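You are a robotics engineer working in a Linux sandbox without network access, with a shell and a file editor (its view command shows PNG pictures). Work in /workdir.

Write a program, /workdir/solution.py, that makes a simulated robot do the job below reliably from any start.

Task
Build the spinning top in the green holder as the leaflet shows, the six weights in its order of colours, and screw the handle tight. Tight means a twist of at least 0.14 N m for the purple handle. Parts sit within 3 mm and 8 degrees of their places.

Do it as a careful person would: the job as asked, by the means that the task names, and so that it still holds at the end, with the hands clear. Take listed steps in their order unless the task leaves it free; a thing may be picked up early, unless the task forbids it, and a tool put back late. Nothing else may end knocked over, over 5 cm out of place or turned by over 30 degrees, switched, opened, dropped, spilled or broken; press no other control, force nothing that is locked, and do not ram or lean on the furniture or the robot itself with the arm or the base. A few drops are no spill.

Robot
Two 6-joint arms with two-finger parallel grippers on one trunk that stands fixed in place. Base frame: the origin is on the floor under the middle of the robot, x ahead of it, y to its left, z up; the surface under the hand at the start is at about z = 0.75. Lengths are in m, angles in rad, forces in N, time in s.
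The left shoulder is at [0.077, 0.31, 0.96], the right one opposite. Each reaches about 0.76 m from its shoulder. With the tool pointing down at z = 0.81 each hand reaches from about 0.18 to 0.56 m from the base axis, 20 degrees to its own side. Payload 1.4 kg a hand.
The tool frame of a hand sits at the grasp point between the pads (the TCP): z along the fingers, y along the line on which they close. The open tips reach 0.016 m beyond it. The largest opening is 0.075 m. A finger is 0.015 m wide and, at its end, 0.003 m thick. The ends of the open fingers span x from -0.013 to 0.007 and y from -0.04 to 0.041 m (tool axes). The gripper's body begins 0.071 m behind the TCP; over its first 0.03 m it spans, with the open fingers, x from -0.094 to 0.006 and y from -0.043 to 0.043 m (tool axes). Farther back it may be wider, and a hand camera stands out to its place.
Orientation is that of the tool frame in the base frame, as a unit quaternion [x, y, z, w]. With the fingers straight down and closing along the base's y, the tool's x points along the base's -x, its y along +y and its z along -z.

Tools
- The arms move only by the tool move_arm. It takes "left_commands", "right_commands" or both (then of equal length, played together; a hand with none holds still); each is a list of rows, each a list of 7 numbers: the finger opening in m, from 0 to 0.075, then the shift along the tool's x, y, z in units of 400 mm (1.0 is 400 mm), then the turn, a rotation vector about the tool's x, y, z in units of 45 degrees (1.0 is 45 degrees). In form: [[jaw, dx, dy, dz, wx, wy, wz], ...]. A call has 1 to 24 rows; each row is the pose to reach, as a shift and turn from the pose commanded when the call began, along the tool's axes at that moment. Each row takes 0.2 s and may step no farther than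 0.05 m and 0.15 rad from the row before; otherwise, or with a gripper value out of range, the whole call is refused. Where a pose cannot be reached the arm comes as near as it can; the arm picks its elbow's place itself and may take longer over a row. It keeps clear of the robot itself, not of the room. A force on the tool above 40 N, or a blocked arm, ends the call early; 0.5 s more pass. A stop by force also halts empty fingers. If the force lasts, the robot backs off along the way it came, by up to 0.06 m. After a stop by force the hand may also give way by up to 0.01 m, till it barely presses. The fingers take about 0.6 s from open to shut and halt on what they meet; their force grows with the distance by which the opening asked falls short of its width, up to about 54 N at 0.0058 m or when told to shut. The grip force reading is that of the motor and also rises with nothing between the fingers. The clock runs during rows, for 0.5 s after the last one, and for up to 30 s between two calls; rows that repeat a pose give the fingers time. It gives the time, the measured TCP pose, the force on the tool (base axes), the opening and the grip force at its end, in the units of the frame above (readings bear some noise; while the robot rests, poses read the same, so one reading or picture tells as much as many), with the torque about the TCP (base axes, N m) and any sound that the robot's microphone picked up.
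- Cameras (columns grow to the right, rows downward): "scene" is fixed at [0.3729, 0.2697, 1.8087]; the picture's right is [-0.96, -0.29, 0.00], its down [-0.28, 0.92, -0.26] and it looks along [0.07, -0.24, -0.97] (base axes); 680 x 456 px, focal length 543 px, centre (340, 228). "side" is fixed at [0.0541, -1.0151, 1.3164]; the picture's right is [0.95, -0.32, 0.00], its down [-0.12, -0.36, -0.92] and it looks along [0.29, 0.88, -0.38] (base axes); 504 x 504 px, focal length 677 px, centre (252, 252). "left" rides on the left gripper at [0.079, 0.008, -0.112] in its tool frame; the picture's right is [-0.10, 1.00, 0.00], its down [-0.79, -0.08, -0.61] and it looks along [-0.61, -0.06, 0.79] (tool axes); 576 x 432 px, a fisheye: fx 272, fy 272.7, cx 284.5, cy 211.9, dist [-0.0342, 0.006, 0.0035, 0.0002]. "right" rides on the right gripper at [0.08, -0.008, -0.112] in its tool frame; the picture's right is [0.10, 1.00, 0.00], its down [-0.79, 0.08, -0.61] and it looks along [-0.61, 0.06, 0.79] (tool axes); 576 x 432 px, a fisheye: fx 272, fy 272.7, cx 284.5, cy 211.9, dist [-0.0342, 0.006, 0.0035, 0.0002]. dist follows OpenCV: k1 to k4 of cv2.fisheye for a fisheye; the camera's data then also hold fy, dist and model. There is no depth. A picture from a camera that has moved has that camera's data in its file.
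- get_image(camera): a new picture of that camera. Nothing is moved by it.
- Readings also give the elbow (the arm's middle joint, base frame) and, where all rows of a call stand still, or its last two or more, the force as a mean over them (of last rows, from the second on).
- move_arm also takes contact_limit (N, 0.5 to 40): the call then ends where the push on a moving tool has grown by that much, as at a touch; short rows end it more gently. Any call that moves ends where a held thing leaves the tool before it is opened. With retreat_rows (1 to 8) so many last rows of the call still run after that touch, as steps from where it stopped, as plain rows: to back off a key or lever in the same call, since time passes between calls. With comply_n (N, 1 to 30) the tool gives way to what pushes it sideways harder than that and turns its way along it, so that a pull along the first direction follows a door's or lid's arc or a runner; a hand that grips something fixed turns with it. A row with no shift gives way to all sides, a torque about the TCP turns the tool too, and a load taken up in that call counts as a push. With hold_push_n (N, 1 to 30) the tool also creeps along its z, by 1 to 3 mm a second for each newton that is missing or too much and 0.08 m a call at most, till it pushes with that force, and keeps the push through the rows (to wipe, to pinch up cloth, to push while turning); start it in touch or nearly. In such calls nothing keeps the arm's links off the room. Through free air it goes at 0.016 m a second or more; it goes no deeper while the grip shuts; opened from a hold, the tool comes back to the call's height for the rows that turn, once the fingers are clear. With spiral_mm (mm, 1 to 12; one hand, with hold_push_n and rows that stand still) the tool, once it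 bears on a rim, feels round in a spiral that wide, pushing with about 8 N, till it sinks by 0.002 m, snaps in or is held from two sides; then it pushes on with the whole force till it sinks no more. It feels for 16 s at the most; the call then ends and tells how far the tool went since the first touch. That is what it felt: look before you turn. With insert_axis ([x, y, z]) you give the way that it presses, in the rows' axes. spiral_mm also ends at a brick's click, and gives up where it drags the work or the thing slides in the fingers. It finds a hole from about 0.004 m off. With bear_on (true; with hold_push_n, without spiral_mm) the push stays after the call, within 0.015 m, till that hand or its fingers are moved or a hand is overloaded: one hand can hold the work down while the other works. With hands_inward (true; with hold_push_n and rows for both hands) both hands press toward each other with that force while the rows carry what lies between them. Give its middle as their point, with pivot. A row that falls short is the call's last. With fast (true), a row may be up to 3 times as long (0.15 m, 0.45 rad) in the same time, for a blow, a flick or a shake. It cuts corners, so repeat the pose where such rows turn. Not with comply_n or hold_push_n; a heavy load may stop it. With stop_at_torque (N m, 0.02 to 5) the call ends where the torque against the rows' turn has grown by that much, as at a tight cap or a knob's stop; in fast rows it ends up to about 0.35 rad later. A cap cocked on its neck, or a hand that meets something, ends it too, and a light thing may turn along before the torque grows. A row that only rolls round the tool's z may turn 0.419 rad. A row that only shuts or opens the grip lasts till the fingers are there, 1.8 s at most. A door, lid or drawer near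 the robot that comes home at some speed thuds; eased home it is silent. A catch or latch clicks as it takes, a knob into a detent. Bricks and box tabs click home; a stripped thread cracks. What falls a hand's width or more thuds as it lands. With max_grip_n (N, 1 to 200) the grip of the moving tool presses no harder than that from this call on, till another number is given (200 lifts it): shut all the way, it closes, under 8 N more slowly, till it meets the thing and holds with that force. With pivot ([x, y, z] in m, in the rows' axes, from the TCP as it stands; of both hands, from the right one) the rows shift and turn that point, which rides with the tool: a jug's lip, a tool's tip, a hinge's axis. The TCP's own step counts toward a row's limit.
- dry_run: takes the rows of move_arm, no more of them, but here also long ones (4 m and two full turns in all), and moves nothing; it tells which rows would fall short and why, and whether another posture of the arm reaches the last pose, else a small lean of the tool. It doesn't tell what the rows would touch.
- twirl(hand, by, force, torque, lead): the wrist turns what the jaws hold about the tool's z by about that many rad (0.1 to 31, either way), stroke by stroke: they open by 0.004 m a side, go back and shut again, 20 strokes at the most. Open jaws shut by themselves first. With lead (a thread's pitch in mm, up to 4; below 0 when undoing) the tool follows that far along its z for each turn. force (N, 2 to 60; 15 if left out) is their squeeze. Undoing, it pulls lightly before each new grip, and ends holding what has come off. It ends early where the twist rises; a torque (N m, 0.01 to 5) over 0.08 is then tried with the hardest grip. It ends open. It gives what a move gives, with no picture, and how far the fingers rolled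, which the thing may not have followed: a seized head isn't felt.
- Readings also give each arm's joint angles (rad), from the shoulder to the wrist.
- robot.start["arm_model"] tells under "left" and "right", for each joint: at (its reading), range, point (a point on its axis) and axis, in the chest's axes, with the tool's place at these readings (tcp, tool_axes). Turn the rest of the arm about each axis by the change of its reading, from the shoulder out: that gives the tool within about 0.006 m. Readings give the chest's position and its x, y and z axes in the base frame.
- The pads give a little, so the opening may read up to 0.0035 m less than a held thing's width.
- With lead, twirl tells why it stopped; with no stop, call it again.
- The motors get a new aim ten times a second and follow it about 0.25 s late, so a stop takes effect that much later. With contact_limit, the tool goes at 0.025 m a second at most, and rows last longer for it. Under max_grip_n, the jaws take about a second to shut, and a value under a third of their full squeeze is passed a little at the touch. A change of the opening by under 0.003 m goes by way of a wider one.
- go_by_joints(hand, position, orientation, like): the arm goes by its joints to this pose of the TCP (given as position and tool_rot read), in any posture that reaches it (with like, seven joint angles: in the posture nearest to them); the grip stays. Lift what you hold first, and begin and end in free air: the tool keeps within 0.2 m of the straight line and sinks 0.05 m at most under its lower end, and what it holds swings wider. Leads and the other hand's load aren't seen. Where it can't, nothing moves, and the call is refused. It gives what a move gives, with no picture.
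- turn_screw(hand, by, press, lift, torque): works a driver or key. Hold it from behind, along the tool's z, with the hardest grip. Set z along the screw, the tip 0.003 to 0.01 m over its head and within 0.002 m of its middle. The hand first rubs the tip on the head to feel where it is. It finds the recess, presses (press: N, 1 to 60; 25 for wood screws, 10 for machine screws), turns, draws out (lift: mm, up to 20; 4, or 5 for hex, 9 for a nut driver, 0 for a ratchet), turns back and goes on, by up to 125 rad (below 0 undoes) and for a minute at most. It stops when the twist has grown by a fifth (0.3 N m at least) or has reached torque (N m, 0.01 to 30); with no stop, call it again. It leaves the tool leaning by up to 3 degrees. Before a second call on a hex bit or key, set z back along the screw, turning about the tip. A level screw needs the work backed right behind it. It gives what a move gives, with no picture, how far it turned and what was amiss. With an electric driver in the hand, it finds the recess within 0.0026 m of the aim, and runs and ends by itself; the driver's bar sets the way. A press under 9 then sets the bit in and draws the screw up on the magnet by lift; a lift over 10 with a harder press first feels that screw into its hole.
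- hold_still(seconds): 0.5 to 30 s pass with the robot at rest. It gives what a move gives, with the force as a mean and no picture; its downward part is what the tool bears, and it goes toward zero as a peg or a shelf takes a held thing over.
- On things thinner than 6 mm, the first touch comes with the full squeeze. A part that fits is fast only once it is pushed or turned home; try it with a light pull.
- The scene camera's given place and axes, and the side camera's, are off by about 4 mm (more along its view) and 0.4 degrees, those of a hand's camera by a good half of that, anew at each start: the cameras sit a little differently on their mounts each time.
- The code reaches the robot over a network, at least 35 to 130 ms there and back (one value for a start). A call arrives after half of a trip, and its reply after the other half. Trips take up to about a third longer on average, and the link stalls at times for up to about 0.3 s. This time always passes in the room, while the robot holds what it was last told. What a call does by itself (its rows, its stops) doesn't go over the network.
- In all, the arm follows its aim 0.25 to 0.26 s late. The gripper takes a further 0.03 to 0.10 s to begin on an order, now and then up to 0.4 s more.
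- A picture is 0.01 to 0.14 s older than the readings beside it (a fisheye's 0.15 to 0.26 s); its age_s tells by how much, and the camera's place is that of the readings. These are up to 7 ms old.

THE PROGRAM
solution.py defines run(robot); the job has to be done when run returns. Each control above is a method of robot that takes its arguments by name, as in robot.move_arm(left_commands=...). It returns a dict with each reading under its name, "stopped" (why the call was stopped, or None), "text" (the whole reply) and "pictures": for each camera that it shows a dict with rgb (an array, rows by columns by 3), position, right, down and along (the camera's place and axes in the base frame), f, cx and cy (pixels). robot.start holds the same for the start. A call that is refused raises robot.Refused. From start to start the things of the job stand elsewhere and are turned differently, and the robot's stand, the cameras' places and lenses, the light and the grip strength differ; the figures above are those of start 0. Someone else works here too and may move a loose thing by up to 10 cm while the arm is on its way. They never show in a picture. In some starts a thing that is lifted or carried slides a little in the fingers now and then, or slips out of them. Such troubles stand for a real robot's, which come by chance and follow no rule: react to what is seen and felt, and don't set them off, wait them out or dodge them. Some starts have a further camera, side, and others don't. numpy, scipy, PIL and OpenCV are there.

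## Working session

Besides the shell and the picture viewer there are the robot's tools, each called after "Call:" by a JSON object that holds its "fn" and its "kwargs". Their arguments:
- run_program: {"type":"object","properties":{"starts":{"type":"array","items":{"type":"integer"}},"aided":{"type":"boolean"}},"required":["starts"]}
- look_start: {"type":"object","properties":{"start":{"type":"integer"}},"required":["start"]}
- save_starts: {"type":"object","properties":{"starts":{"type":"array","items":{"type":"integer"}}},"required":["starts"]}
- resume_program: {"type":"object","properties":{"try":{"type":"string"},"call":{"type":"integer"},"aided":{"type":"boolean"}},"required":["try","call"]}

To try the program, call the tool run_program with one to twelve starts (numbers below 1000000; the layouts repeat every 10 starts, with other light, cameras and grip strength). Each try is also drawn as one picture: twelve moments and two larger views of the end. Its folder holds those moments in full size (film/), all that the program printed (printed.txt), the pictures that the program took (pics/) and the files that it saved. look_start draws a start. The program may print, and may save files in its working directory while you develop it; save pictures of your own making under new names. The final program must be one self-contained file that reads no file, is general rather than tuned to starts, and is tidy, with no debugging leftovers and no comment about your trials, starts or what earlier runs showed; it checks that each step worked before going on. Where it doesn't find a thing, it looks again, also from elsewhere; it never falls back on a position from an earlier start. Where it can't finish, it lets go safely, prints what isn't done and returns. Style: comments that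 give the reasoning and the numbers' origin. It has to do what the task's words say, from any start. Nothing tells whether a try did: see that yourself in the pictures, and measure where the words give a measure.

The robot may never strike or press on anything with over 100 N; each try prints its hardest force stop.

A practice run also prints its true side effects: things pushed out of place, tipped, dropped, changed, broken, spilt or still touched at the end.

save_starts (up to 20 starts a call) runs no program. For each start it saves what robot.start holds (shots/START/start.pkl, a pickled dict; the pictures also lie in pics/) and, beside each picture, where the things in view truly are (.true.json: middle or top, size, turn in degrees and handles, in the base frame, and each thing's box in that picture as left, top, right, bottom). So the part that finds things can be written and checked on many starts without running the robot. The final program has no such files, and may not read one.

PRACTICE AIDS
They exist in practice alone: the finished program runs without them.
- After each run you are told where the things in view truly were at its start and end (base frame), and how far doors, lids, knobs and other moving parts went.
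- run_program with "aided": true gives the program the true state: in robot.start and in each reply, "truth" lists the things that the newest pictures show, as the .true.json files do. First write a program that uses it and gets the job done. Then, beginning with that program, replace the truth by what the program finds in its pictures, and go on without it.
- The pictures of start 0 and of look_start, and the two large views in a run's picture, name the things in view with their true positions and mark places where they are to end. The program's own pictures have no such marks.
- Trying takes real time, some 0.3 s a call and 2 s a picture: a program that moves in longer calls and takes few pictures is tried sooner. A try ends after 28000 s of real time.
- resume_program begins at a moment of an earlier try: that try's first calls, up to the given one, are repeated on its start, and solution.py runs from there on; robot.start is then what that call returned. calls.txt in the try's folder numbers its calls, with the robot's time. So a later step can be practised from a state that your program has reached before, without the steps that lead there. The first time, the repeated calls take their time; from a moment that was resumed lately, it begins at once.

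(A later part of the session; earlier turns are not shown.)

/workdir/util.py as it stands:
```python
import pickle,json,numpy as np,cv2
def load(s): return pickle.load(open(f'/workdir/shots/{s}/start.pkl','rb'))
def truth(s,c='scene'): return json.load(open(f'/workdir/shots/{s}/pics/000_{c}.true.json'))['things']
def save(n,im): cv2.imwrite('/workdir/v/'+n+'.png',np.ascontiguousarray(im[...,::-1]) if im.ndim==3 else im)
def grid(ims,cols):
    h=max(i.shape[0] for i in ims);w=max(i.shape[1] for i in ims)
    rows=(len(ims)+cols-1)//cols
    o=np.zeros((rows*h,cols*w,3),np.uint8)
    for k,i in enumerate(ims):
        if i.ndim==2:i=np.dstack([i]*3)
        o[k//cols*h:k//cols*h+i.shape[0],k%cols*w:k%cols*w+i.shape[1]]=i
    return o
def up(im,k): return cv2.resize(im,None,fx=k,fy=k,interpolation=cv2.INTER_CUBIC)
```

View /workdir/v/a.png

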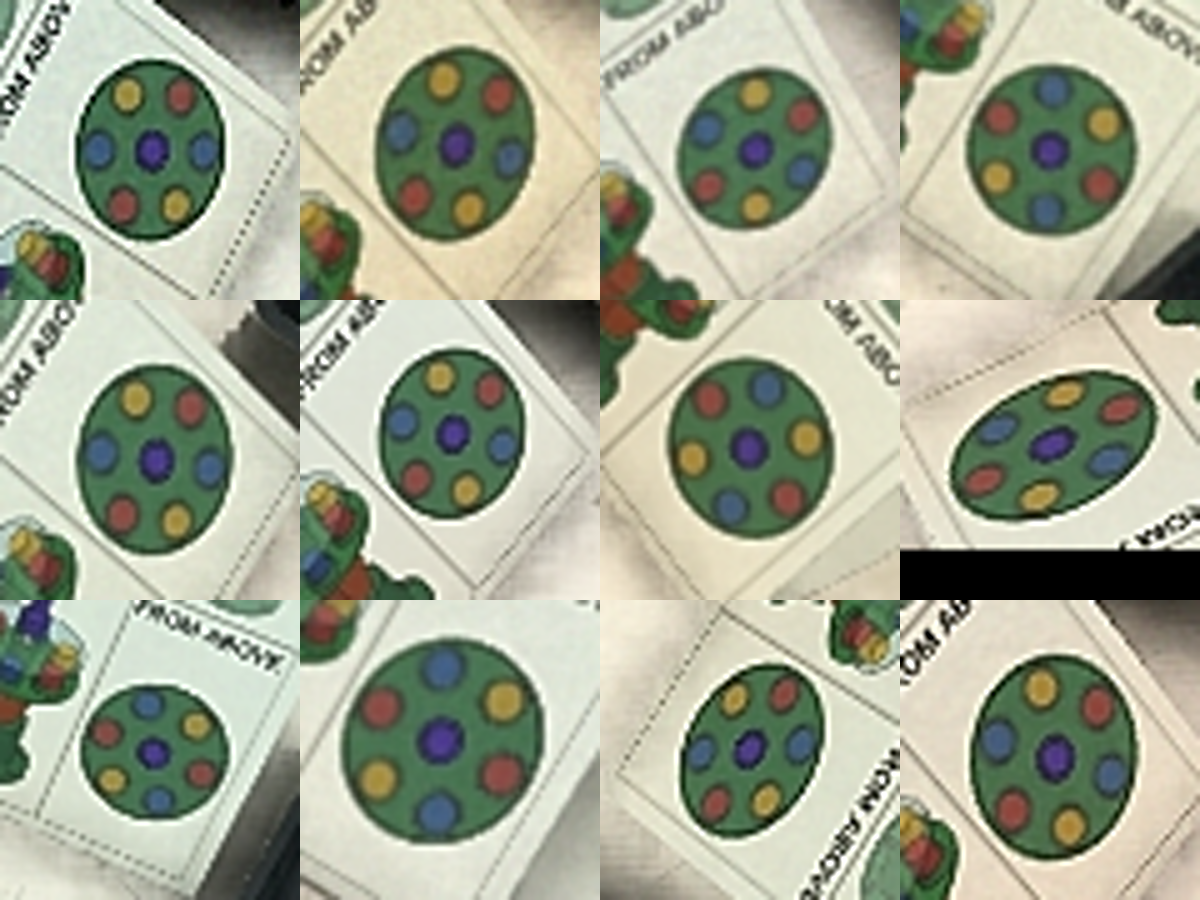

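Call:
{"fn": "look_start", "kwargs": {"start": 9}}

```text
t: 0.0
left_position: [0.3072, 0.1316, 0.9863]
left_tool_rot: [0.001, 1.0, -0.004, 0.002]
left_force: [-0.2, -0.4, 0.3]
left_wrist_torque: [0.03, -0.05, -0.01]
left_width: 0.0751
left_finger_force: 0.0
left_joint angles: [0.522, 0.239, 0.0, 1.532, 1.363, 1.566, 0.52]
left_elbow: [0.1319, 0.2589, 1.216]
right_position: [0.2616, -0.4574, 1.0178]
right_tool_rot: [0.001, 1.0, -0.004, 0.0]
right_force: [1.0, -0.1, -0.3]
right_wrist_torque: [-0.01, -0.01, -0.01]
right_width: 0.0751
right_finger_force: 0.1
right_joint angles: [-0.567, 0.079, 0.0, 1.593, 1.464, 1.578, -0.565]
right_elbow: [0.094, -0.3218, 1.223]
chest position: [0.0, 0.0001, 0.9602]
chest axes: [[1.0, 0.0, 0.0], [0.0, 1.0, 0.0], [0.0, 0.0, 1.0]]
pictures: runs/002_start9/pics/000_scene.png, runs/002_start9/pics/000_right.png, runs/002_start9/pics/000_left.png, runs/002_start9/pics/000_side.png
```

View /workdir/runs/002_start9/pics/000_scene.png

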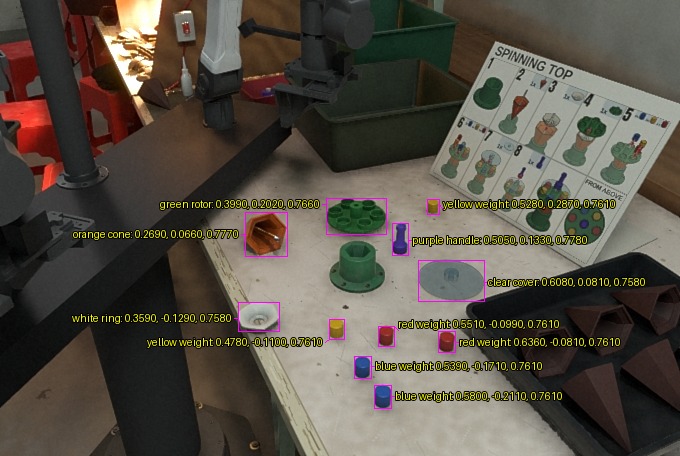

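```bash
cd /workdir && python3 -c "
from util import *
save('a',grid([load(s)['pictures'][c]['rgb'] for s,c in [(4,'left'),(6,'left'),(7,'left'),(8,'left'),(9,'left'),(12,'left')]],2))
save('b',grid([load(s)['pictures']['side']['rgb'] for s in range(1,10)],3))
"
```

```text
(no output)
```

View /workdir/v/a.png

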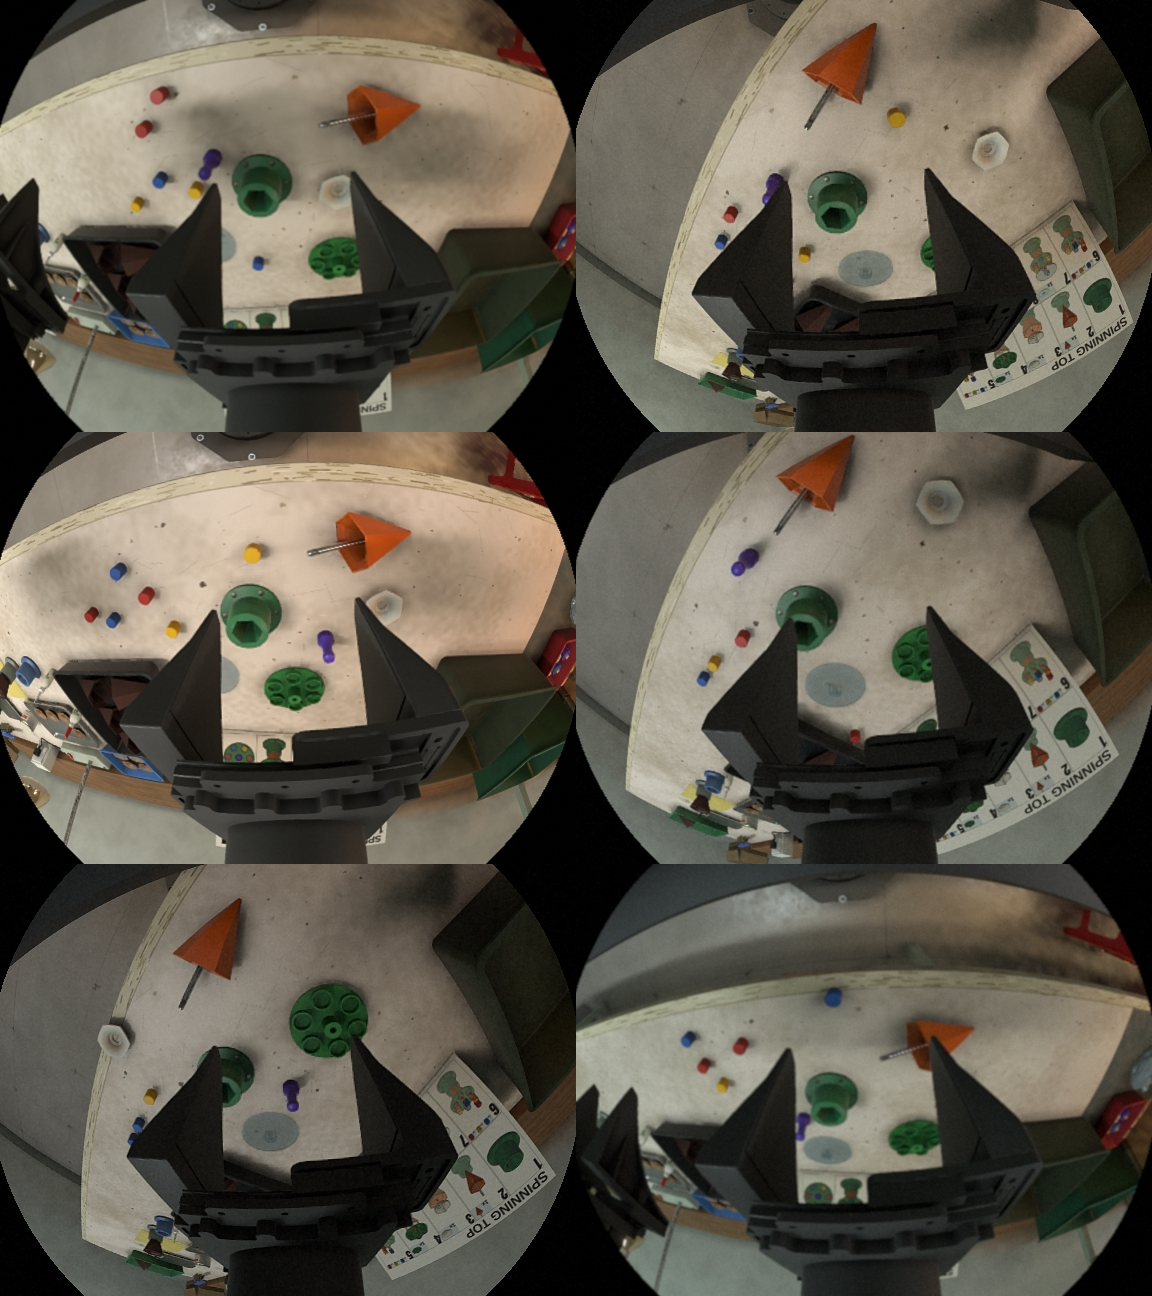

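View /workdir/v/b.png

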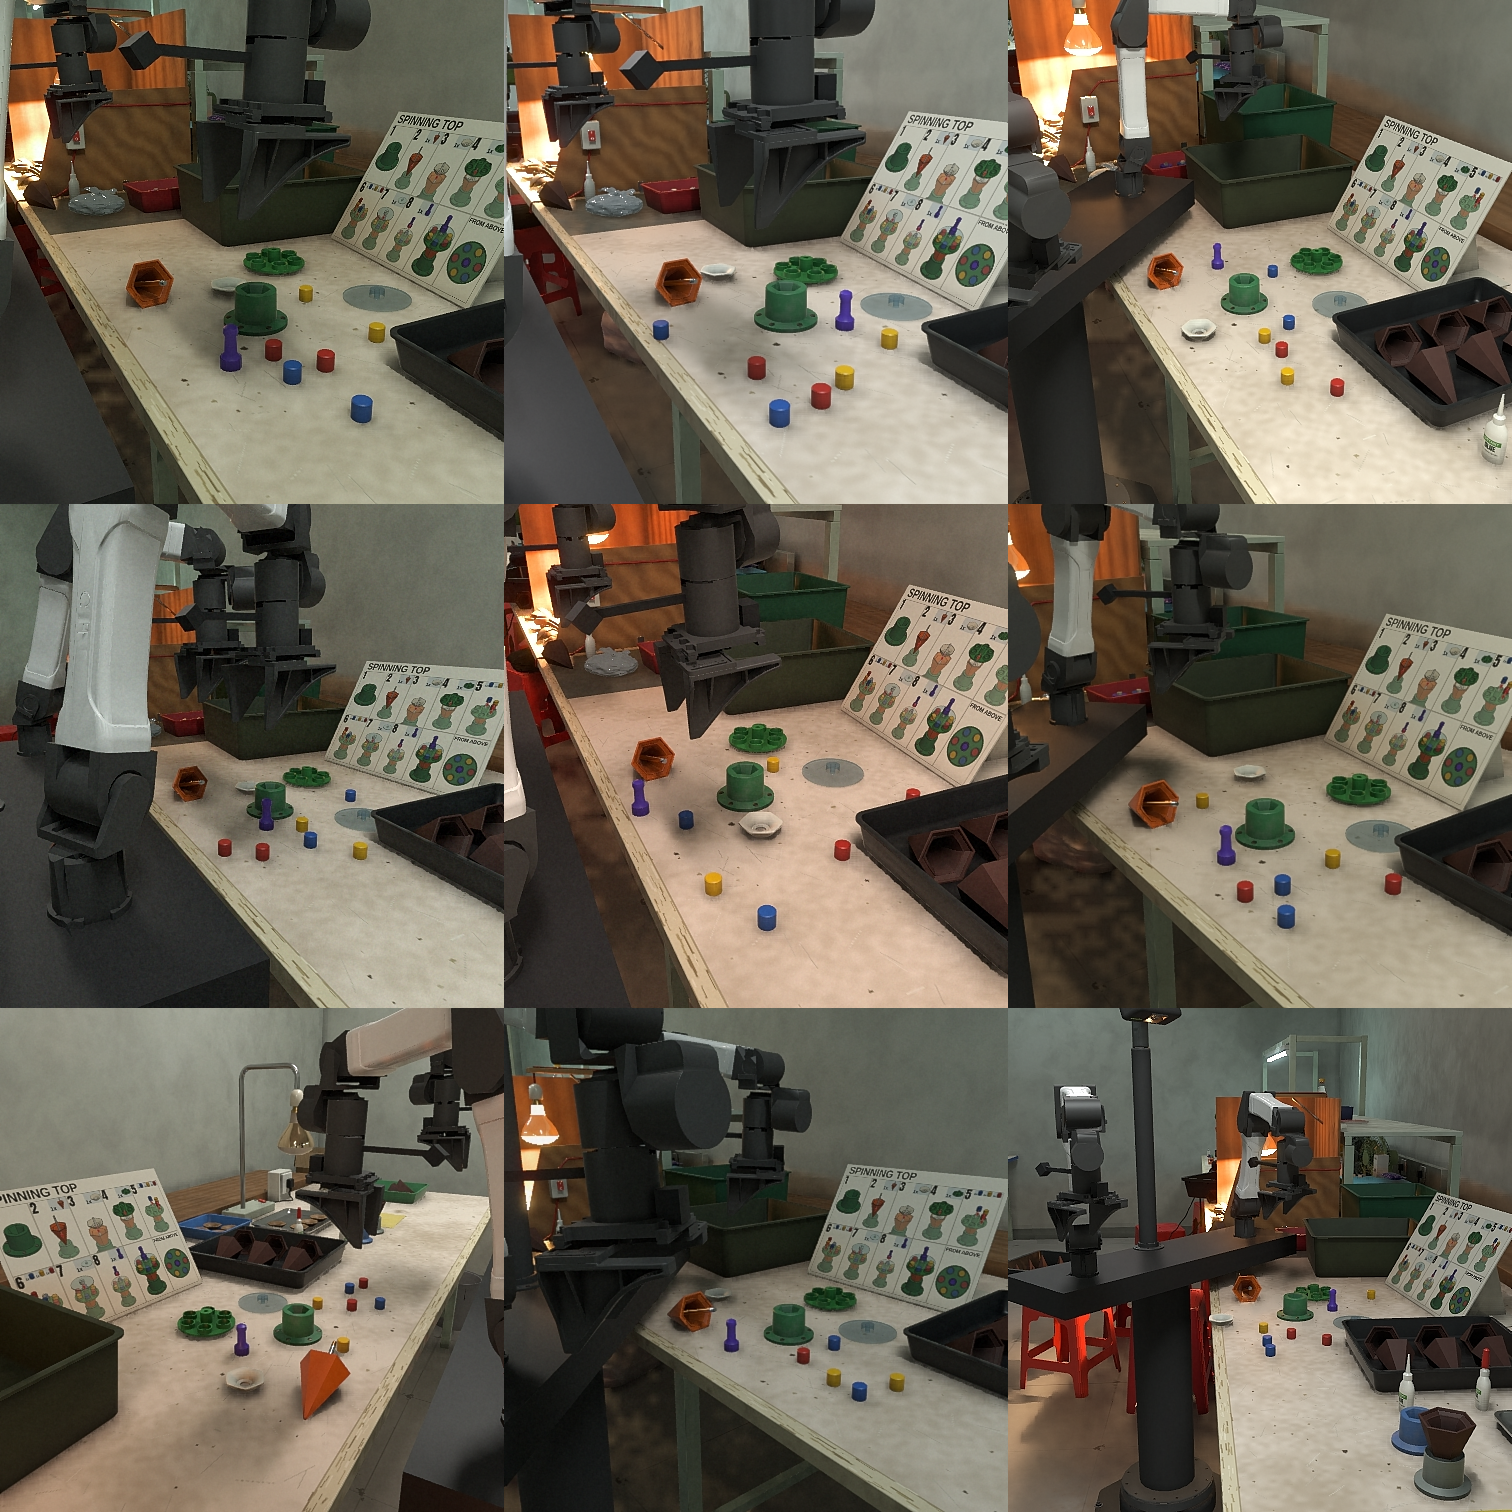

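```bash
cd /workdir && mkdir -p src
cat > src/kin.py <<'E'
import numpy as np
from scipy.spatial.transform import Rotation as Rot
import cv2

def rotv(v):
    return cv2.Rodrigues(np.asarray(v, float))[0]

def logr(R):
    return Rot.from_matrix(R).as_rotvec()

def pose(R=None, p=None):
    T = np.eye(4)
    if R is not None:
        T[:3, :3] = R
    if p is not None:
        T[:3, 3] = p
    return T

def inv(T):
    return pose(T[:3, :3].T, -T[:3, :3].T @ T[:3, 3])

DOWN = np.diag([-1., 1., -1.])

def tool_rot(yaw, lean=0.0):
    return rotv([0, 0, yaw]) @ rotv([0, -lean, 0]) @ DOWN

class Chain:
    USED = [0, 1, 3, 4, 5, 6]
    def __init__(self, model, chest_at, chest_axes):
        C = np.array(chest_axes, float).T
        self.at = np.array(model["at"])[self.USED]
        self.range = np.array(model["range"])[self.USED]
        self.point = np.array(model["point"])[self.USED] @ C.T + chest_at
        self.axis = np.array(model["axis"])[self.USED] @ C.T
        self.axis /= np.linalg.norm(self.axis, axis=1)[:, None]
        axes = Rot.from_matrix(C @ np.array(model["tool_axes"]).T).as_matrix()
        self.tool = pose(axes, C @ model["tcp"] + chest_at)
    def forward(self, q):
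        R, t = np.eye(3), np.zeros(3)
        points, axes = np.empty((6, 3)), np.empty((6, 3))
        for i in range(6):
            points[i], axes[i] = R @ self.point[i] + t, R @ self.axis[i]
            R = R @ rotv(self.axis[i] * (q[i] - self.at[i]))
            t = points[i] - R @ self.point[i]
        return pose(R, t) @ self.tool, points, axes
    def solve(self, T, q, margin=0.03):
        q = np.array(q, float)
        for _ in range(60):
            F, points, axes = self.forward(q)
            e = np.r_[T[:3, 3] - F[:3, 3], 0.2 * cv2.Rodrigues(T[:3, :3] @ F[:3, :3].T)[0].ravel()]
            if e @ e < 1e-8:
                return q
            J = np.vstack([np.cross(axes, F[:3, 3] - points).T, 0.2 * axes.T])
            d = np.linalg.solve(J.T @ J + (1e-6 + 0.05 * e @ e) * np.eye(6), J.T @ e)
            new = np.clip(q + d * min(1, 0.5 / np.abs(d).max()), self.range[:, 0] + margin, self.range[:, 1] - margin)
            if np.abs(new-q).max()<1e-5: return None
            q=new
        return None
E
python3 -c "
import sys;sys.path.insert(0,'src')
from kin import *;from util import *
np.set_printoptions(precision=3,suppress=True)
d=load(0)
ch=Chain(d['arm_model']['left'],d['chest position'],d['chest axes'])
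d2=load(9);q=np.array(d2['left_joint angles'])[ch.USED];print(ch.forward(q)[0],d2['left_position'])
print(ch.forward([0,0,1.57,0,1.57,0]))
for z in (0.765,0.82,0.88,0.94):
  for yaw in (0,45,90,110):
    out=[]
    for lean in (-20,-10,0,10,20,30,40,45,50,60):
        ok=[];q=np.array([0,0.5,1.5,1,1.57,np.radians(yaw)])
        for r in np.arange(0.1,0.8,0.005):
            s=ch.solve(pose(tool_rot(np.radians(yaw),np.radians(lean)),[0.06+r,0.3,z]),q)
            if s is not None and s[2]<2.75: ok.append(r);q=s
        out.append('%d:%.2f-%.3f'%(lean,ok[0],ok[-1]) if ok else '%d:-'%lean)
    print(z,yaw,' '.join(out))
"
```

```text
[[-1.     0.002  0.004  0.307]
 [ 0.002  1.    -0.008  0.132]
 [-0.004 -0.008 -1.     0.986]
 [ 0.     0.     0.     1.   ]] [0.3072, 0.1316, 0.9863]
(array([[ 0.001,  0.001,  1.   ,  0.565],
       [ 0.   ,  1.   , -0.001,  0.3  ],
       [-1.   ,  0.   ,  0.001,  1.24 ],
       [ 0.   ,  0.   ,  0.   ,  1.   ]]), array([[0.06 , 0.3  , 0.919],
       [0.08 , 0.3  , 0.96 ],
       [0.08 , 0.3  , 1.224],
       [0.325, 0.3  , 1.284],
       [0.399, 0.3  , 1.324],
       [0.434, 0.3  , 1.284]]), array([[ 0.   ,  0.   , -1.   ],
       [ 0.   ,  1.   ,  0.   ],
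       [ 0.   ,  1.   ,  0.   ],
       [ 0.   ,  1.   ,  0.   ],
       [-0.001,  0.   ,  1.   ],
       [-1.   ,  0.001, -0.001]]))
0.765 0 -20:0.10-0.400 -10:0.10-0.445 0:0.14-0.490 10:0.18-0.530 20:0.22-0.570 30:0.26-0.615 40:0.31-0.655 45:0.32-0.670 50:0.34-0.690 60:0.37-0.720
0.765 45 -20:0.10-0.435 -10:0.11-0.470 0:0.15-0.500 10:0.18-0.530 20:0.21-0.560 30:0.23-0.590 40:0.26-0.615 45:0.27-0.630 50:0.28-0.645 60:0.29-0.665
0.765 90 -20:0.14-0.520 -10:0.16-0.525 0:0.17-0.530 10:0.18-0.530 20:0.17-0.530 30:0.16-0.525 40:0.20-0.520 45:0.25-0.515 50:0.32-0.505 60:-
0.765 110 -20:0.19-0.565 -10:0.19-0.555 0:0.19-0.545 10:0.18-0.530 20:0.17-0.515 30:- 40:- 45:- 50:- 60:-
0.82 0 -20:0.10-0.380 -10:0.10-0.435 0:0.11-0.480 10:0.15-0.520 20:0.19-0.565 30:0.24-0.610 40:0.29-0.650 45:0.31-0.670 50:0.33-0.685 60:0.37-0.720
0.82 45 -20:0.10-0.420 -10:0.10-0.455 0:0.12-0.490 10:0.15-0.520 20:0.18-0.550 30:0.21-0.580 40:0.23-0.610 45:0.25-0.625 50:0.26-0.640 60:0.29-0.665
0.82 90 -20:0.11-0.515 -10:0.13-0.520 0:0.14-0.520 10:0.15-0.525 20:0.14-0.520 30:0.13-0.515 40:0.20-0.510 45:0.25-0.500 50:0.32-0.490 60:-
0.82 110 -20:0.16-0.560 -10:0.17-0.550 0:0.16-0.535 10:0.15-0.520 20:0.17-0.500 30:- 40:- 45:- 50:- 60:-
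0.88 0 -20:0.10-0.340 -10:0.10-0.405 0:0.10-0.460 10:0.10-0.505 20:0.10-0.550 30:0.16-0.595 40:0.24-0.635 45:0.27-0.660 50:0.30-0.680 60:0.35-0.715
0.88 45 -20:0.10-0.380 -10:0.10-0.430 0:0.10-0.470 10:0.10-0.505 20:0.10-0.535 30:0.10-0.565 40:0.13-0.600 45:0.16-0.615 50:0.18-0.630 60:0.23-0.660
0.88 90 -20:0.10-0.495 -10:0.10-0.500 0:0.10-0.500 10:0.10-0.500 20:0.10-0.500 30:0.11-0.490 40:0.20-0.480 45:0.25-0.470 50:0.32-0.460 60:-
0.88 110 -20:0.10-0.545 -10:0.10-0.535 0:0.10-0.515 10:0.10-0.495 20:0.17-0.470 30:- 40:- 45:- 50:- 60:-
0.94 0 -20:0.10-0.265 -10:0.10-0.345 0:0.10-0.420 10:0.10-0.480 20:0.10-0.525 30:0.10-0.570 40:0.10-0.615 45:0.10-0.640 50:0.12-0.660 60:0.29-0.700
0.94 45 -20:0.10-0.315 -10:0.10-0.380 0:0.10-0.430 10:0.10-0.475 20:0.10-0.510 30:0.10-0.545 40:0.10-0.575 45:0.11-0.595 50:0.12-0.610 60:0.14-0.645
0.94 90 -20:0.10-0.455 -10:0.10-0.460 0:0.10-0.460 10:0.10-0.460 20:0.10-0.455 30:0.12-0.445 40:0.20-0.425 45:0.25-0.410 50:0.32-0.380 60:-
0.94 110 -20:0.10-0.520 -10:0.10-0.500 0:0.10-0.475 10:0.10-0.445 20:0.17-0.410 30:- 40:- 45:- 50:- 60:-
```

```bash
cd /workdir && cat > src/x_base.py <<'E'
import pickle, time
np.set_printoptions(precision=4, suppress=True, linewidth=200)
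LOG=[]
class H:
    def __init__(s, robot, side):
        s.robot, s.side = robot, side
        st = robot.start
        s.chain = Chain(st["arm_model"][side], st["chest position"], st["chest axes"])
        s.note(st); s.cmd = s.read.copy(); s.jaw = 0.075
        s.base = s.chain.point[0]
    def note(s, r):
        s.r = r
        s.read = pose(Rot.from_quat(r[s.side+"_tool_rot"]).as_matrix(), r[s.side+"_position"])
        s.q = np.array(r[s.side+"_joint angles"])[Chain.USED]
        s.force = np.array(r[s.side+"_force"])
    def rows(s, Ts, step=0.03, turn=0.12):
        out=[]; A=s.cmd
        for T in Ts:
            w=logr(A[:3,:3].T@T[:3,:3]); d=T[:3,3]-A[:3,3]
            n=int(max(1,np.ceil(np.linalg.norm(d)/step),np.ceil(np.linalg.norm(w)/turn)))
            out+=[pose(A[:3,:3]@rotv(w*k/n),A[:3,3]+d*k/n) for k in range(1,n+1)]
            A=T
        return out
    def move(s, *Ts, step=0.03, turn=0.12, jaw=None, **kw):
        if jaw is not None: s.jaw=jaw
        P=s.rows(Ts,step,turn)
        while P:
            part,P=P[:24],P[24:]
            I=inv(s.cmd)
            rows=[[s.jaw,*((I@T)[:3,3]/0.4),*(logr((I@T)[:3,:3])/(np.pi/4))] for T in part]
            t0=time.time()
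            r=s.robot.move_arm(**{s.side+"_commands":[[float(x) for x in w] for w in rows]},**kw)
            s.note(r); s.cmd=part[-1]
            LOG.append(dict(kind='move',side=s.side,cmd=s.cmd.copy(),r=r))
            print('move',s.side,len(part),'real %.1f'%(time.time()-t0),'t',r['t'],'cmd',s.cmd[:3,3],'err mm',(1000*(s.read[:3,3]-s.cmd[:3,3])).round(1),'deg',np.degrees(logr(s.read[:3,:3]@s.cmd[:3,:3].T)).round(1),'F',s.force,'w',r[s.side+'_width'],r[s.side+'_finger_force'],r['stopped'],list(r['pictures']))
            if r['stopped']: break
        return r
    def pic(s, cam=None, tag=''):
        t0=time.time()
        r=s.robot.get_image(camera=cam or s.side)
        LOG.append(dict(kind='pic',side=s.side,cam=cam or s.side,cmd=s.cmd.copy(),r=r,last=s.r,tag=tag))
        return r
    def az(s,p): return np.arctan2(p[1]-s.base[1],p[0]-s.base[0])
def dump():
    pickle.dump(LOG,open('log.pkl','wb'))
E
cat > src/x1.py <<'E'
def run(robot):
    L=H(robot,'left'); R=H(robot,'right')
    LOG.append(dict(kind='start',r=robot.start))
    print(robot.start.keys()); print(robot.start['truth']); print([a for a in dir(robot) if not a.startswith('_')])
    tr=robot.start['truth']
    if isinstance(tr,dict): tr=tr['things']
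    P={t['name']:np.array(t['centre']) for t in tr}
    try:
        r=R.move(pose(tool_rot(-0.3),[0.28,-0.42,1.0]))
        print(r['text'])
        P['holder']=np.array([0.45,0.05,0.80])
        for name,lean,back,z in [('orange cone',0,0.04,0.86),('white ring',0,0.04,0.80),('white ring',30,-0.03,0.80),('holder',0,0.0,0.87),('holder',10,0.02,0.84),('holder',35,-0.06,0.87),('green rotor',30,0.0,0.86),('green rotor',30,0.0,0.82),('green rotor',40,-0.06,0.82),('clear cover',40,0.0,0.85),('clear cover',40,-0.02,0.83),('purple handle',0,0.04,0.85),('purple handle',35,-0.04,0.85)]:
            p=P[name]; a=L.az(p); u=np.array([np.cos(a),np.sin(a),0])
            T=pose(tool_rot(a,np.radians(lean)),[*(p+back*u)[:2],z])
            A=L.cmd.copy();A[2,3]=max(A[2,3],0.89);B=T.copy();B[2,3]=0.89
            L.move(A,B,T,T)
            r=L.pic(tag=name)
        print(r['text']); print(r.keys())
    finally:
        dump()
E
cat src/kin.py src/x_base.py src/x1.py > solution.py
```

```text
(no output)
```

Call:
{"fn": "run_program", "kwargs": {"starts": [0], "aided": true}}

```text
start 0: the program ran to its end; ended at 38 s after 27 calls; force stops 0; side effects: none; picture: runs/003_start0/film.png
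truly, at the start (base frame, m): orange cone middle [0.336, 0.206, 0.777], turned 6.0 degrees; white ring middle [0.459, 0.189, 0.758], turned 34.0 degrees; green rotor middle [0.622, 0.147, 0.766], turned -138.0 degrees; red weight middle [0.402, -0.022, 0.761], turned -84.0 degrees; yellow weight middle [0.414, -0.099, 0.761], turned -86.0 degrees; blue weight middle [0.513, 0.12, 0.761], turned 87.0 degrees; red weight middle [0.422, -0.239, 0.761], turned -169.0 degrees; yellow weight middle [0.297, 0.023, 0.761], turned -41.0 degrees; blue weight middle [0.317, -0.16, 0.761], turned 176.0 degrees; clear cover middle [0.573, -0.059, 0.758], turned -89.0 degrees; purple handle middle [0.354, -0.002, 0.778], turned 58.0 degrees; brown cone middle [0.6, -0.211, 0.772], turned -10.0 degrees; brown cone middle [0.597, -0.359, 0.772], turned 174.0 degrees
truly, at the end (base frame, m): orange cone middle [0.336, 0.206, 0.777], turned 6.0 degrees; white ring middle [0.459, 0.189, 0.758], turned 34.0 degrees; green rotor middle [0.622, 0.147, 0.766], turned -138.0 degrees; red weight middle [0.402, -0.022, 0.761], turned -84.0 degrees; yellow weight middle [0.414, -0.099, 0.761], turned -86.0 degrees; blue weight middle [0.513, 0.12, 0.761], turned 87.0 degrees; red weight middle [0.422, -0.239, 0.761], turned -169.0 degrees; yellow weight middle [0.297, 0.023, 0.761], turned -41.0 degrees; blue weight middle [0.317, -0.16, 0.761], turned 176.0 degrees; clear cover middle [0.573, -0.059, 0.758], turned -89.0 degrees; purple handle middle [0.354, -0.002, 0.778], turned 58.0 degrees; glue bottle middle [0.57, -0.5, 0.804], turned -80.0 degrees; brown cone middle [0.6, -0.211, 0.772], turned -10.0 degrees; brown cone middle [0.597, -0.359, 0.772], turned 174.0 degrees;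 cone holder middle [0.555, -0.61, 0.776], turned -90.0 degrees
eft_width: 0.0749
left_finger_force: 0.0
left_joint angles: [-0.552, 0.079, 0.0, 1.604, 1.452, 1.58, -0.55]
left_elbow: [0.0949, 0.3209, 1.2229]
right_position: [0.2794, -0.4186, 1.0008]
right_tool_rot: [0.15, 0.989, -0.001, 0.001]
right_force: [-4.7, 2.9, -3.7]
right_wrist_torque: [0.01, -0.02, -0.05]
right_width: 0.0749
right_finger_force: 0.0
right_joint angles: [-0.466, 0.077, 0.0, 1.663, 1.398, 1.573, -0.166]
right_elbow: [0.0961, -0.3182, 1.2229]
right joints allow a turn about the tool's z of: [2.269, -1.92]
chest position: [-0.0002, -0.0001, 0.9599]
chest axes: [[1.0, 0.0, 0.0], [0.0, 1.0, 0.0], [0.0, 0.0, 1.0]]
move left 15 real 3.1 t 6.2 cmd [0.3739 0.1931 0.86  ] err mm [ 0.1  0.2 -0.4] deg [-0.  -0.2 -0.1] F [-0.8 -0.1  1.4] w 0.0749 0.1 None []
move left 11 real 2.5 t 9.0 cmd [0.4975 0.1783 0.8   ] err mm [ 0.3 -0.7  0.4] deg [ 0.   0.2 -0.2] F [ 1.  -0.7 -0.1] w 0.0749 0.0 None []
move left 12 real 2.5 t 12.0 cmd [0.4301 0.197  0.8   ] err mm [-0.7  1.3  1.2] deg [ 0.1 -0.1  0.1] F [-0.2  0.8  1. ] w 0.0749 0.1 None []
move left 11 real 2.4 t 14.8 cmd [0.45 0.05 0.87] err mm [-0.6  1.6 -1.9] deg [0.4 0.  0.1] F [-1.1 -0.1 -0.9] w 0.0749 0.1 None []
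move left 6 real 1.5 t 16.7 cmd [0.4668 0.0392 0.84  ] err mm [0.1 0.1 1.1] deg [ 0.1  0.1 -0.1] F [ 3.1 -1.7  0.9] w 0.0749 0.0 None []
move left 8 real 1.9 t 18.9 cmd [0.3995 0.0824 0.87  ] err mm [-0.3 -0.3  0.2] deg [ 0.1 -0.2 -0.1] F [-0.7 -0.3  1.2] w 0.0749 0.1 None []
move left 12 real 2.5 t 21.9 cmd [0.622 0.147 0.86 ] err mm [-1.9 -0.3 -2.7] deg [-0.   0.2 -0.1] F [ 6.7 -2.   0.9] w 0.0749 0.0 None []
move left 7 real 1.6 t 24.0 cmd [0.622 0.147 0.82 ] err mm [-0.9 -0.3  0.5] deg [-0.1 -0.1 -0.1] F [ 0.7 -0.4  1.4] w 0.0749 0.1 None []
move left 9 real 1.8 t 26.4 cmd [0.5641 0.1627 0.82  ] err mm [-0.3  0.6 -1.1] deg [-0.1 -0.  -0.1] F [-0.1  0.   1.7] w 0.0749 0.0 None []
move left 14 real 2.8 t 29.8 cmd [ 0.573 -0.059  0.85 ] err mm [-0.8  0.2 -2. ] deg [0.4 0.4 0.1] F [ 5.5 -3.7 -0.9] w 0.0749 0.0 None []
move left 7 real 1.6 t 31.9 cmd [ 0.5566 -0.0475  0.83  ] err mm [-0.6  1.7  0.7] deg [ 0.1 -0.1  0.3] F [ 0.6 -0.6  1.5] w 0.0749 0.0 None []
move left 13 real 2.9 t 35.1 cmd [ 0.3819 -0.0306  0.85  ] err mm [ 0.3  1.9 -1.9] deg [0.4 0.3 0.1] F [ 6.8 -7.3 -0.4] w 0.0749 0.1 None []
move left 11 real 2.4 t 37.9 cmd [0.3261 0.0266 0.85  ] err mm [-1.   0.4  0.5] deg [0.1 0.1 0.1] F [-1.1  0.4  0.8] w 0.0749 0.0 None []
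taken
dict_keys(['stopped', 'text', 'taken', 'truth', 'pictures'])
```

```bash
cd /workdir && ls runs/003_start0 runs/003_start0/*/; head -c 600 runs/003_start0/printed.txt; grep -n "^\['" runs/003_start0/printed.txt; head -5 runs/003_start0/calls.txt | cut -c1-300; ls; python3 -c "
from util import *
import glob
L=pickle.load(open(glob.glob('runs/003_start0/**/log.pkl',recursive=True)[0],'rb'))
P=[l for l in L if l['kind']=='pic']
print(P[0]['r']['taken'])
ims=[l['r']['pictures']['left']['rgb'] for l in P]
save('a',grid([up(i[0:300,130:450],1.25) for i in ims[:12]],4))
"
```

```text
runs/003_start0:
calls.txt
film
film.png
log.pkl
pics
printed.txt
solution.py

runs/003_start0/film/:
00_0s.png
01_6s.png
02_6s.png
03_12s.png
04_19s.png
05_19s.png
06_24s.png
07_24s.png
08_30s.png
09_35s.png
10_35s.png
11_38s.png

runs/003_start0/pics/:
000_left.json
000_left.png
000_right.json
000_right.png
000_scene.json
000_scene.png
000_side.json
000_side.png
004_left.json
004_left.png
006_left.json
006_left.png
009_left.json
009_left.png
011_left.json
011_left.png
013_left.json
013_left.png
016_left.json
016_left.png
018_left.json
018_left.png
021_left.json
021_left.png
023_left.json
023_left.png
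026_left.json
026_left.png
028_left.json
028_left.png
031_left.json
031_left.png
033_left.json
033_left.png
dict_keys(['stopped', 'text', 't', 'left_position', 'left_tool_rot', 'left_force', 'left_wrist_torque', 'left_width', 'left_finger_force', 'left_joint angles', 'left_elbow', 'right_position', 'right_tool_rot', 'right_force', 'right_wrist_torque', 'right_width', 'right_finger_force', 'right_joint angles', 'right_elbow', 'chest position', 'chest axes', 'truth', 'pictures', 'arm_model'])
[{'name': 'orange cone', 'centre': [0.336, 0.206, 0.777], 'size': [0.082, 0.071, 0.156], 'yaw': 6.0, 'tilt': 71, 'foot_top_z': [0.718, 0.835]}, {'name': 'white ring', 'centre': [0.459, 0.189, 0.758], 'size': [0.03:['Refused', 'start']
1 2.6 s move_arm
2 6.2 s move_arm
3 6.2 s get_image
4 9.0 s move_arm
5 9.0 s get_image
pics
runs
shots
solution.py
src
start0
util.py
v
```

View /workdir/v/a.png

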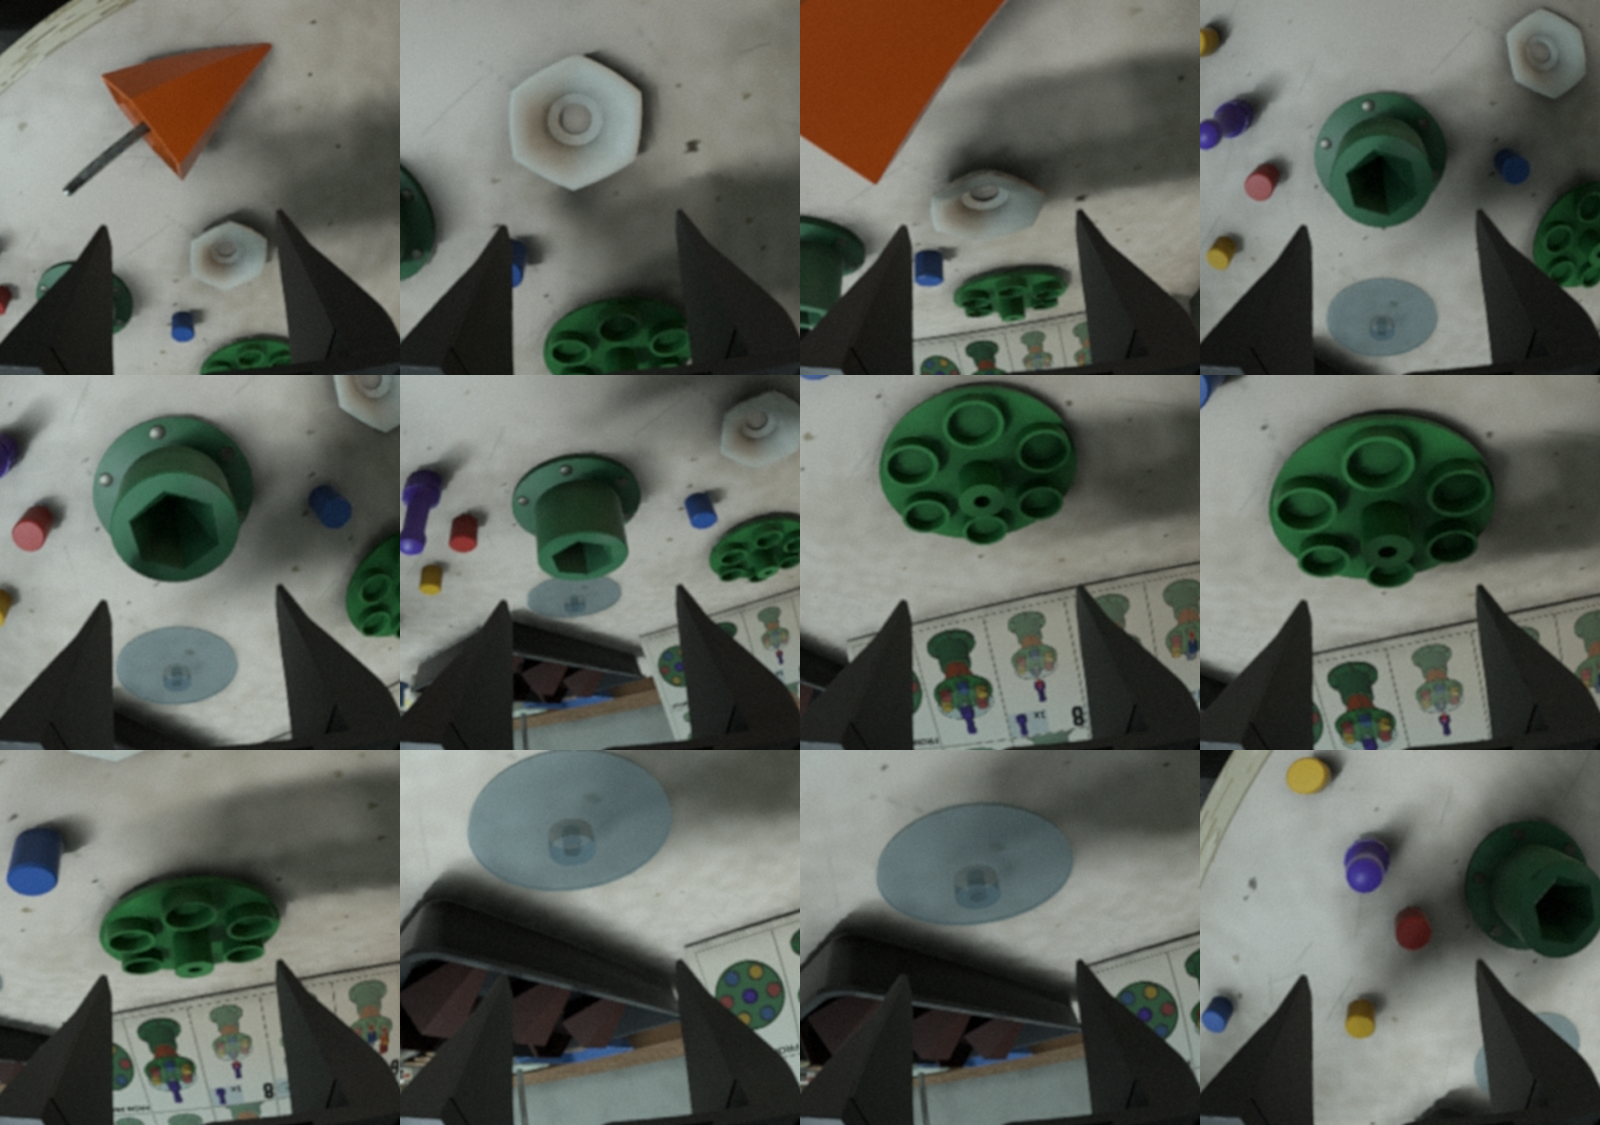

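```bash
cd /workdir && cat > src/cam.py <<'E'
class View:
    def __init__(self, pic):
        self.rgb = np.asarray(pic["rgb"])
        self.h, self.w = self.rgb.shape[:2]
        axes = np.array([pic["right"], pic["down"], pic["along"]], float).T
        self.T = pose(Rot.from_matrix(axes).as_matrix(), pic["position"])
        self.f = np.array([pic["f"], pic.get("fy", pic["f"])], float)
        self.c = np.array([pic["cx"], pic["cy"]], float)
        self.k = np.array(pic["dist"], float) if pic.get("model") == "fisheye" else None
    def pixels(self, X):
        if self.k is None:
            return X[..., :2] / np.maximum(X[..., 2:], 1e-3) * self.f + self.c
        r = np.hypot(X[..., 0], X[..., 1]) + 1e-12
        a = np.arctan2(r, X[..., 2])
        s = a * a
        bent = a * (1 + s * (self.k[0] + s * (self.k[1] + s * (self.k[2] + s * self.k[3]))))
        return X[..., :2] * (bent / r)[..., None] * self.f + self.c
    def project(self, P, T=None):
        T = self.T if T is None else T
        return self.pixels((np.asarray(P, float) - T[:3, 3]) @ T[:3, :3])
    def rays(self, uv):
        m = (np.asarray(uv, float) - self.c) / self.f
        if self.k is None:
            d = np.concatenate([m, np.ones_like(m[..., :1])], -1)
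            return d / np.linalg.norm(d, axis=-1, keepdims=True)
        bent = np.linalg.norm(m, axis=-1, keepdims=True) + 1e-12
        a = bent
        for _ in range(6):
            s = a * a
            a = bent / (1 + s * (self.k[0] + s * (self.k[1] + s * (self.k[2] + s * self.k[3]))))
        return np.concatenate([m / bent * np.sin(a), np.cos(a)], -1)
    def on_level(self, uv, z):
        d = self.rays(uv) @ self.T[:3, :3].T
        return self.T[:3, 3] + d * ((z - self.T[2, 3]) / np.minimum(d[..., 2:], -1e-3))
E
cat > dev.py <<'E'
from util import *
import glob
exec(open('/workdir/src/kin.py').read()); exec(open('/workdir/src/cam.py').read())
np.set_printoptions(precision=4,suppress=True,linewidth=200)
def log(n): return pickle.load(open(sorted(glob.glob(f'/workdir/runs/{n:03d}_*/log.pkl'))[0],'rb'))
def circ(c,r,z,n=40):
    a=np.linspace(0,2*np.pi,n+1);return np.c_[c[0]+r*np.cos(a),c[1]+r*np.sin(a),np.full(n+1,z)]
def poly(im,uv,k,col=(255,0,255)): cv2.polylines(im,[np.round(((uv+.5)*k-.5)*16).astype(np.int32)],False,col,1,cv2.LINE_AA,4)
def rect(v,x0,x1,y0,y1,res,z=0.75,T=None):
    X,Y=np.meshgrid(np.arange(x1,x0,-res),np.arange(y1,y0,-res),indexing='ij')
    uv=v.project(np.dstack([X,Y,X*0+z]),T).astype(np.float32)
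    return cv2.remap(v.rgb,uv[...,0],uv[...,1],cv2.INTER_CUBIC)
E
python3 -c "
from dev import *
L=log(3);P=[l for l in L if l['kind']=='pic']
ims=[]
for l in [P[0],P[3],P[6],P[11]]:
    v=View(l['r']['pictures']['left']);im=v.rgb.copy()
    for t in L[0]['r']['truth']:
        if 'cone' in t['name']:continue
        for z in t['foot_top_z']: poly(im,v.project(circ(t['centre'],t['size'][0]/2,z)),1)
    ims.append(im)
save('a',grid(ims,2))
ims=[]
for v in [View(L[0]['r']['pictures']['scene'])]+[View(P[i]['r']['pictures']['left']) for i in (0,3,6)]:
    g=rect(v,0.25,0.7,-0.2,0.35,0.001).astype(np.float32).mean(2)+5
    g=np.log(g);h=cv2.GaussianBlur(g,(0,0),1.5)-cv2.GaussianBlur(g,(0,0),7)
    ims.append(np.clip(128+h*2000,0,255).astype(np.uint8))
save('b',grid(ims,2))
"
```

```text
(no output)
```

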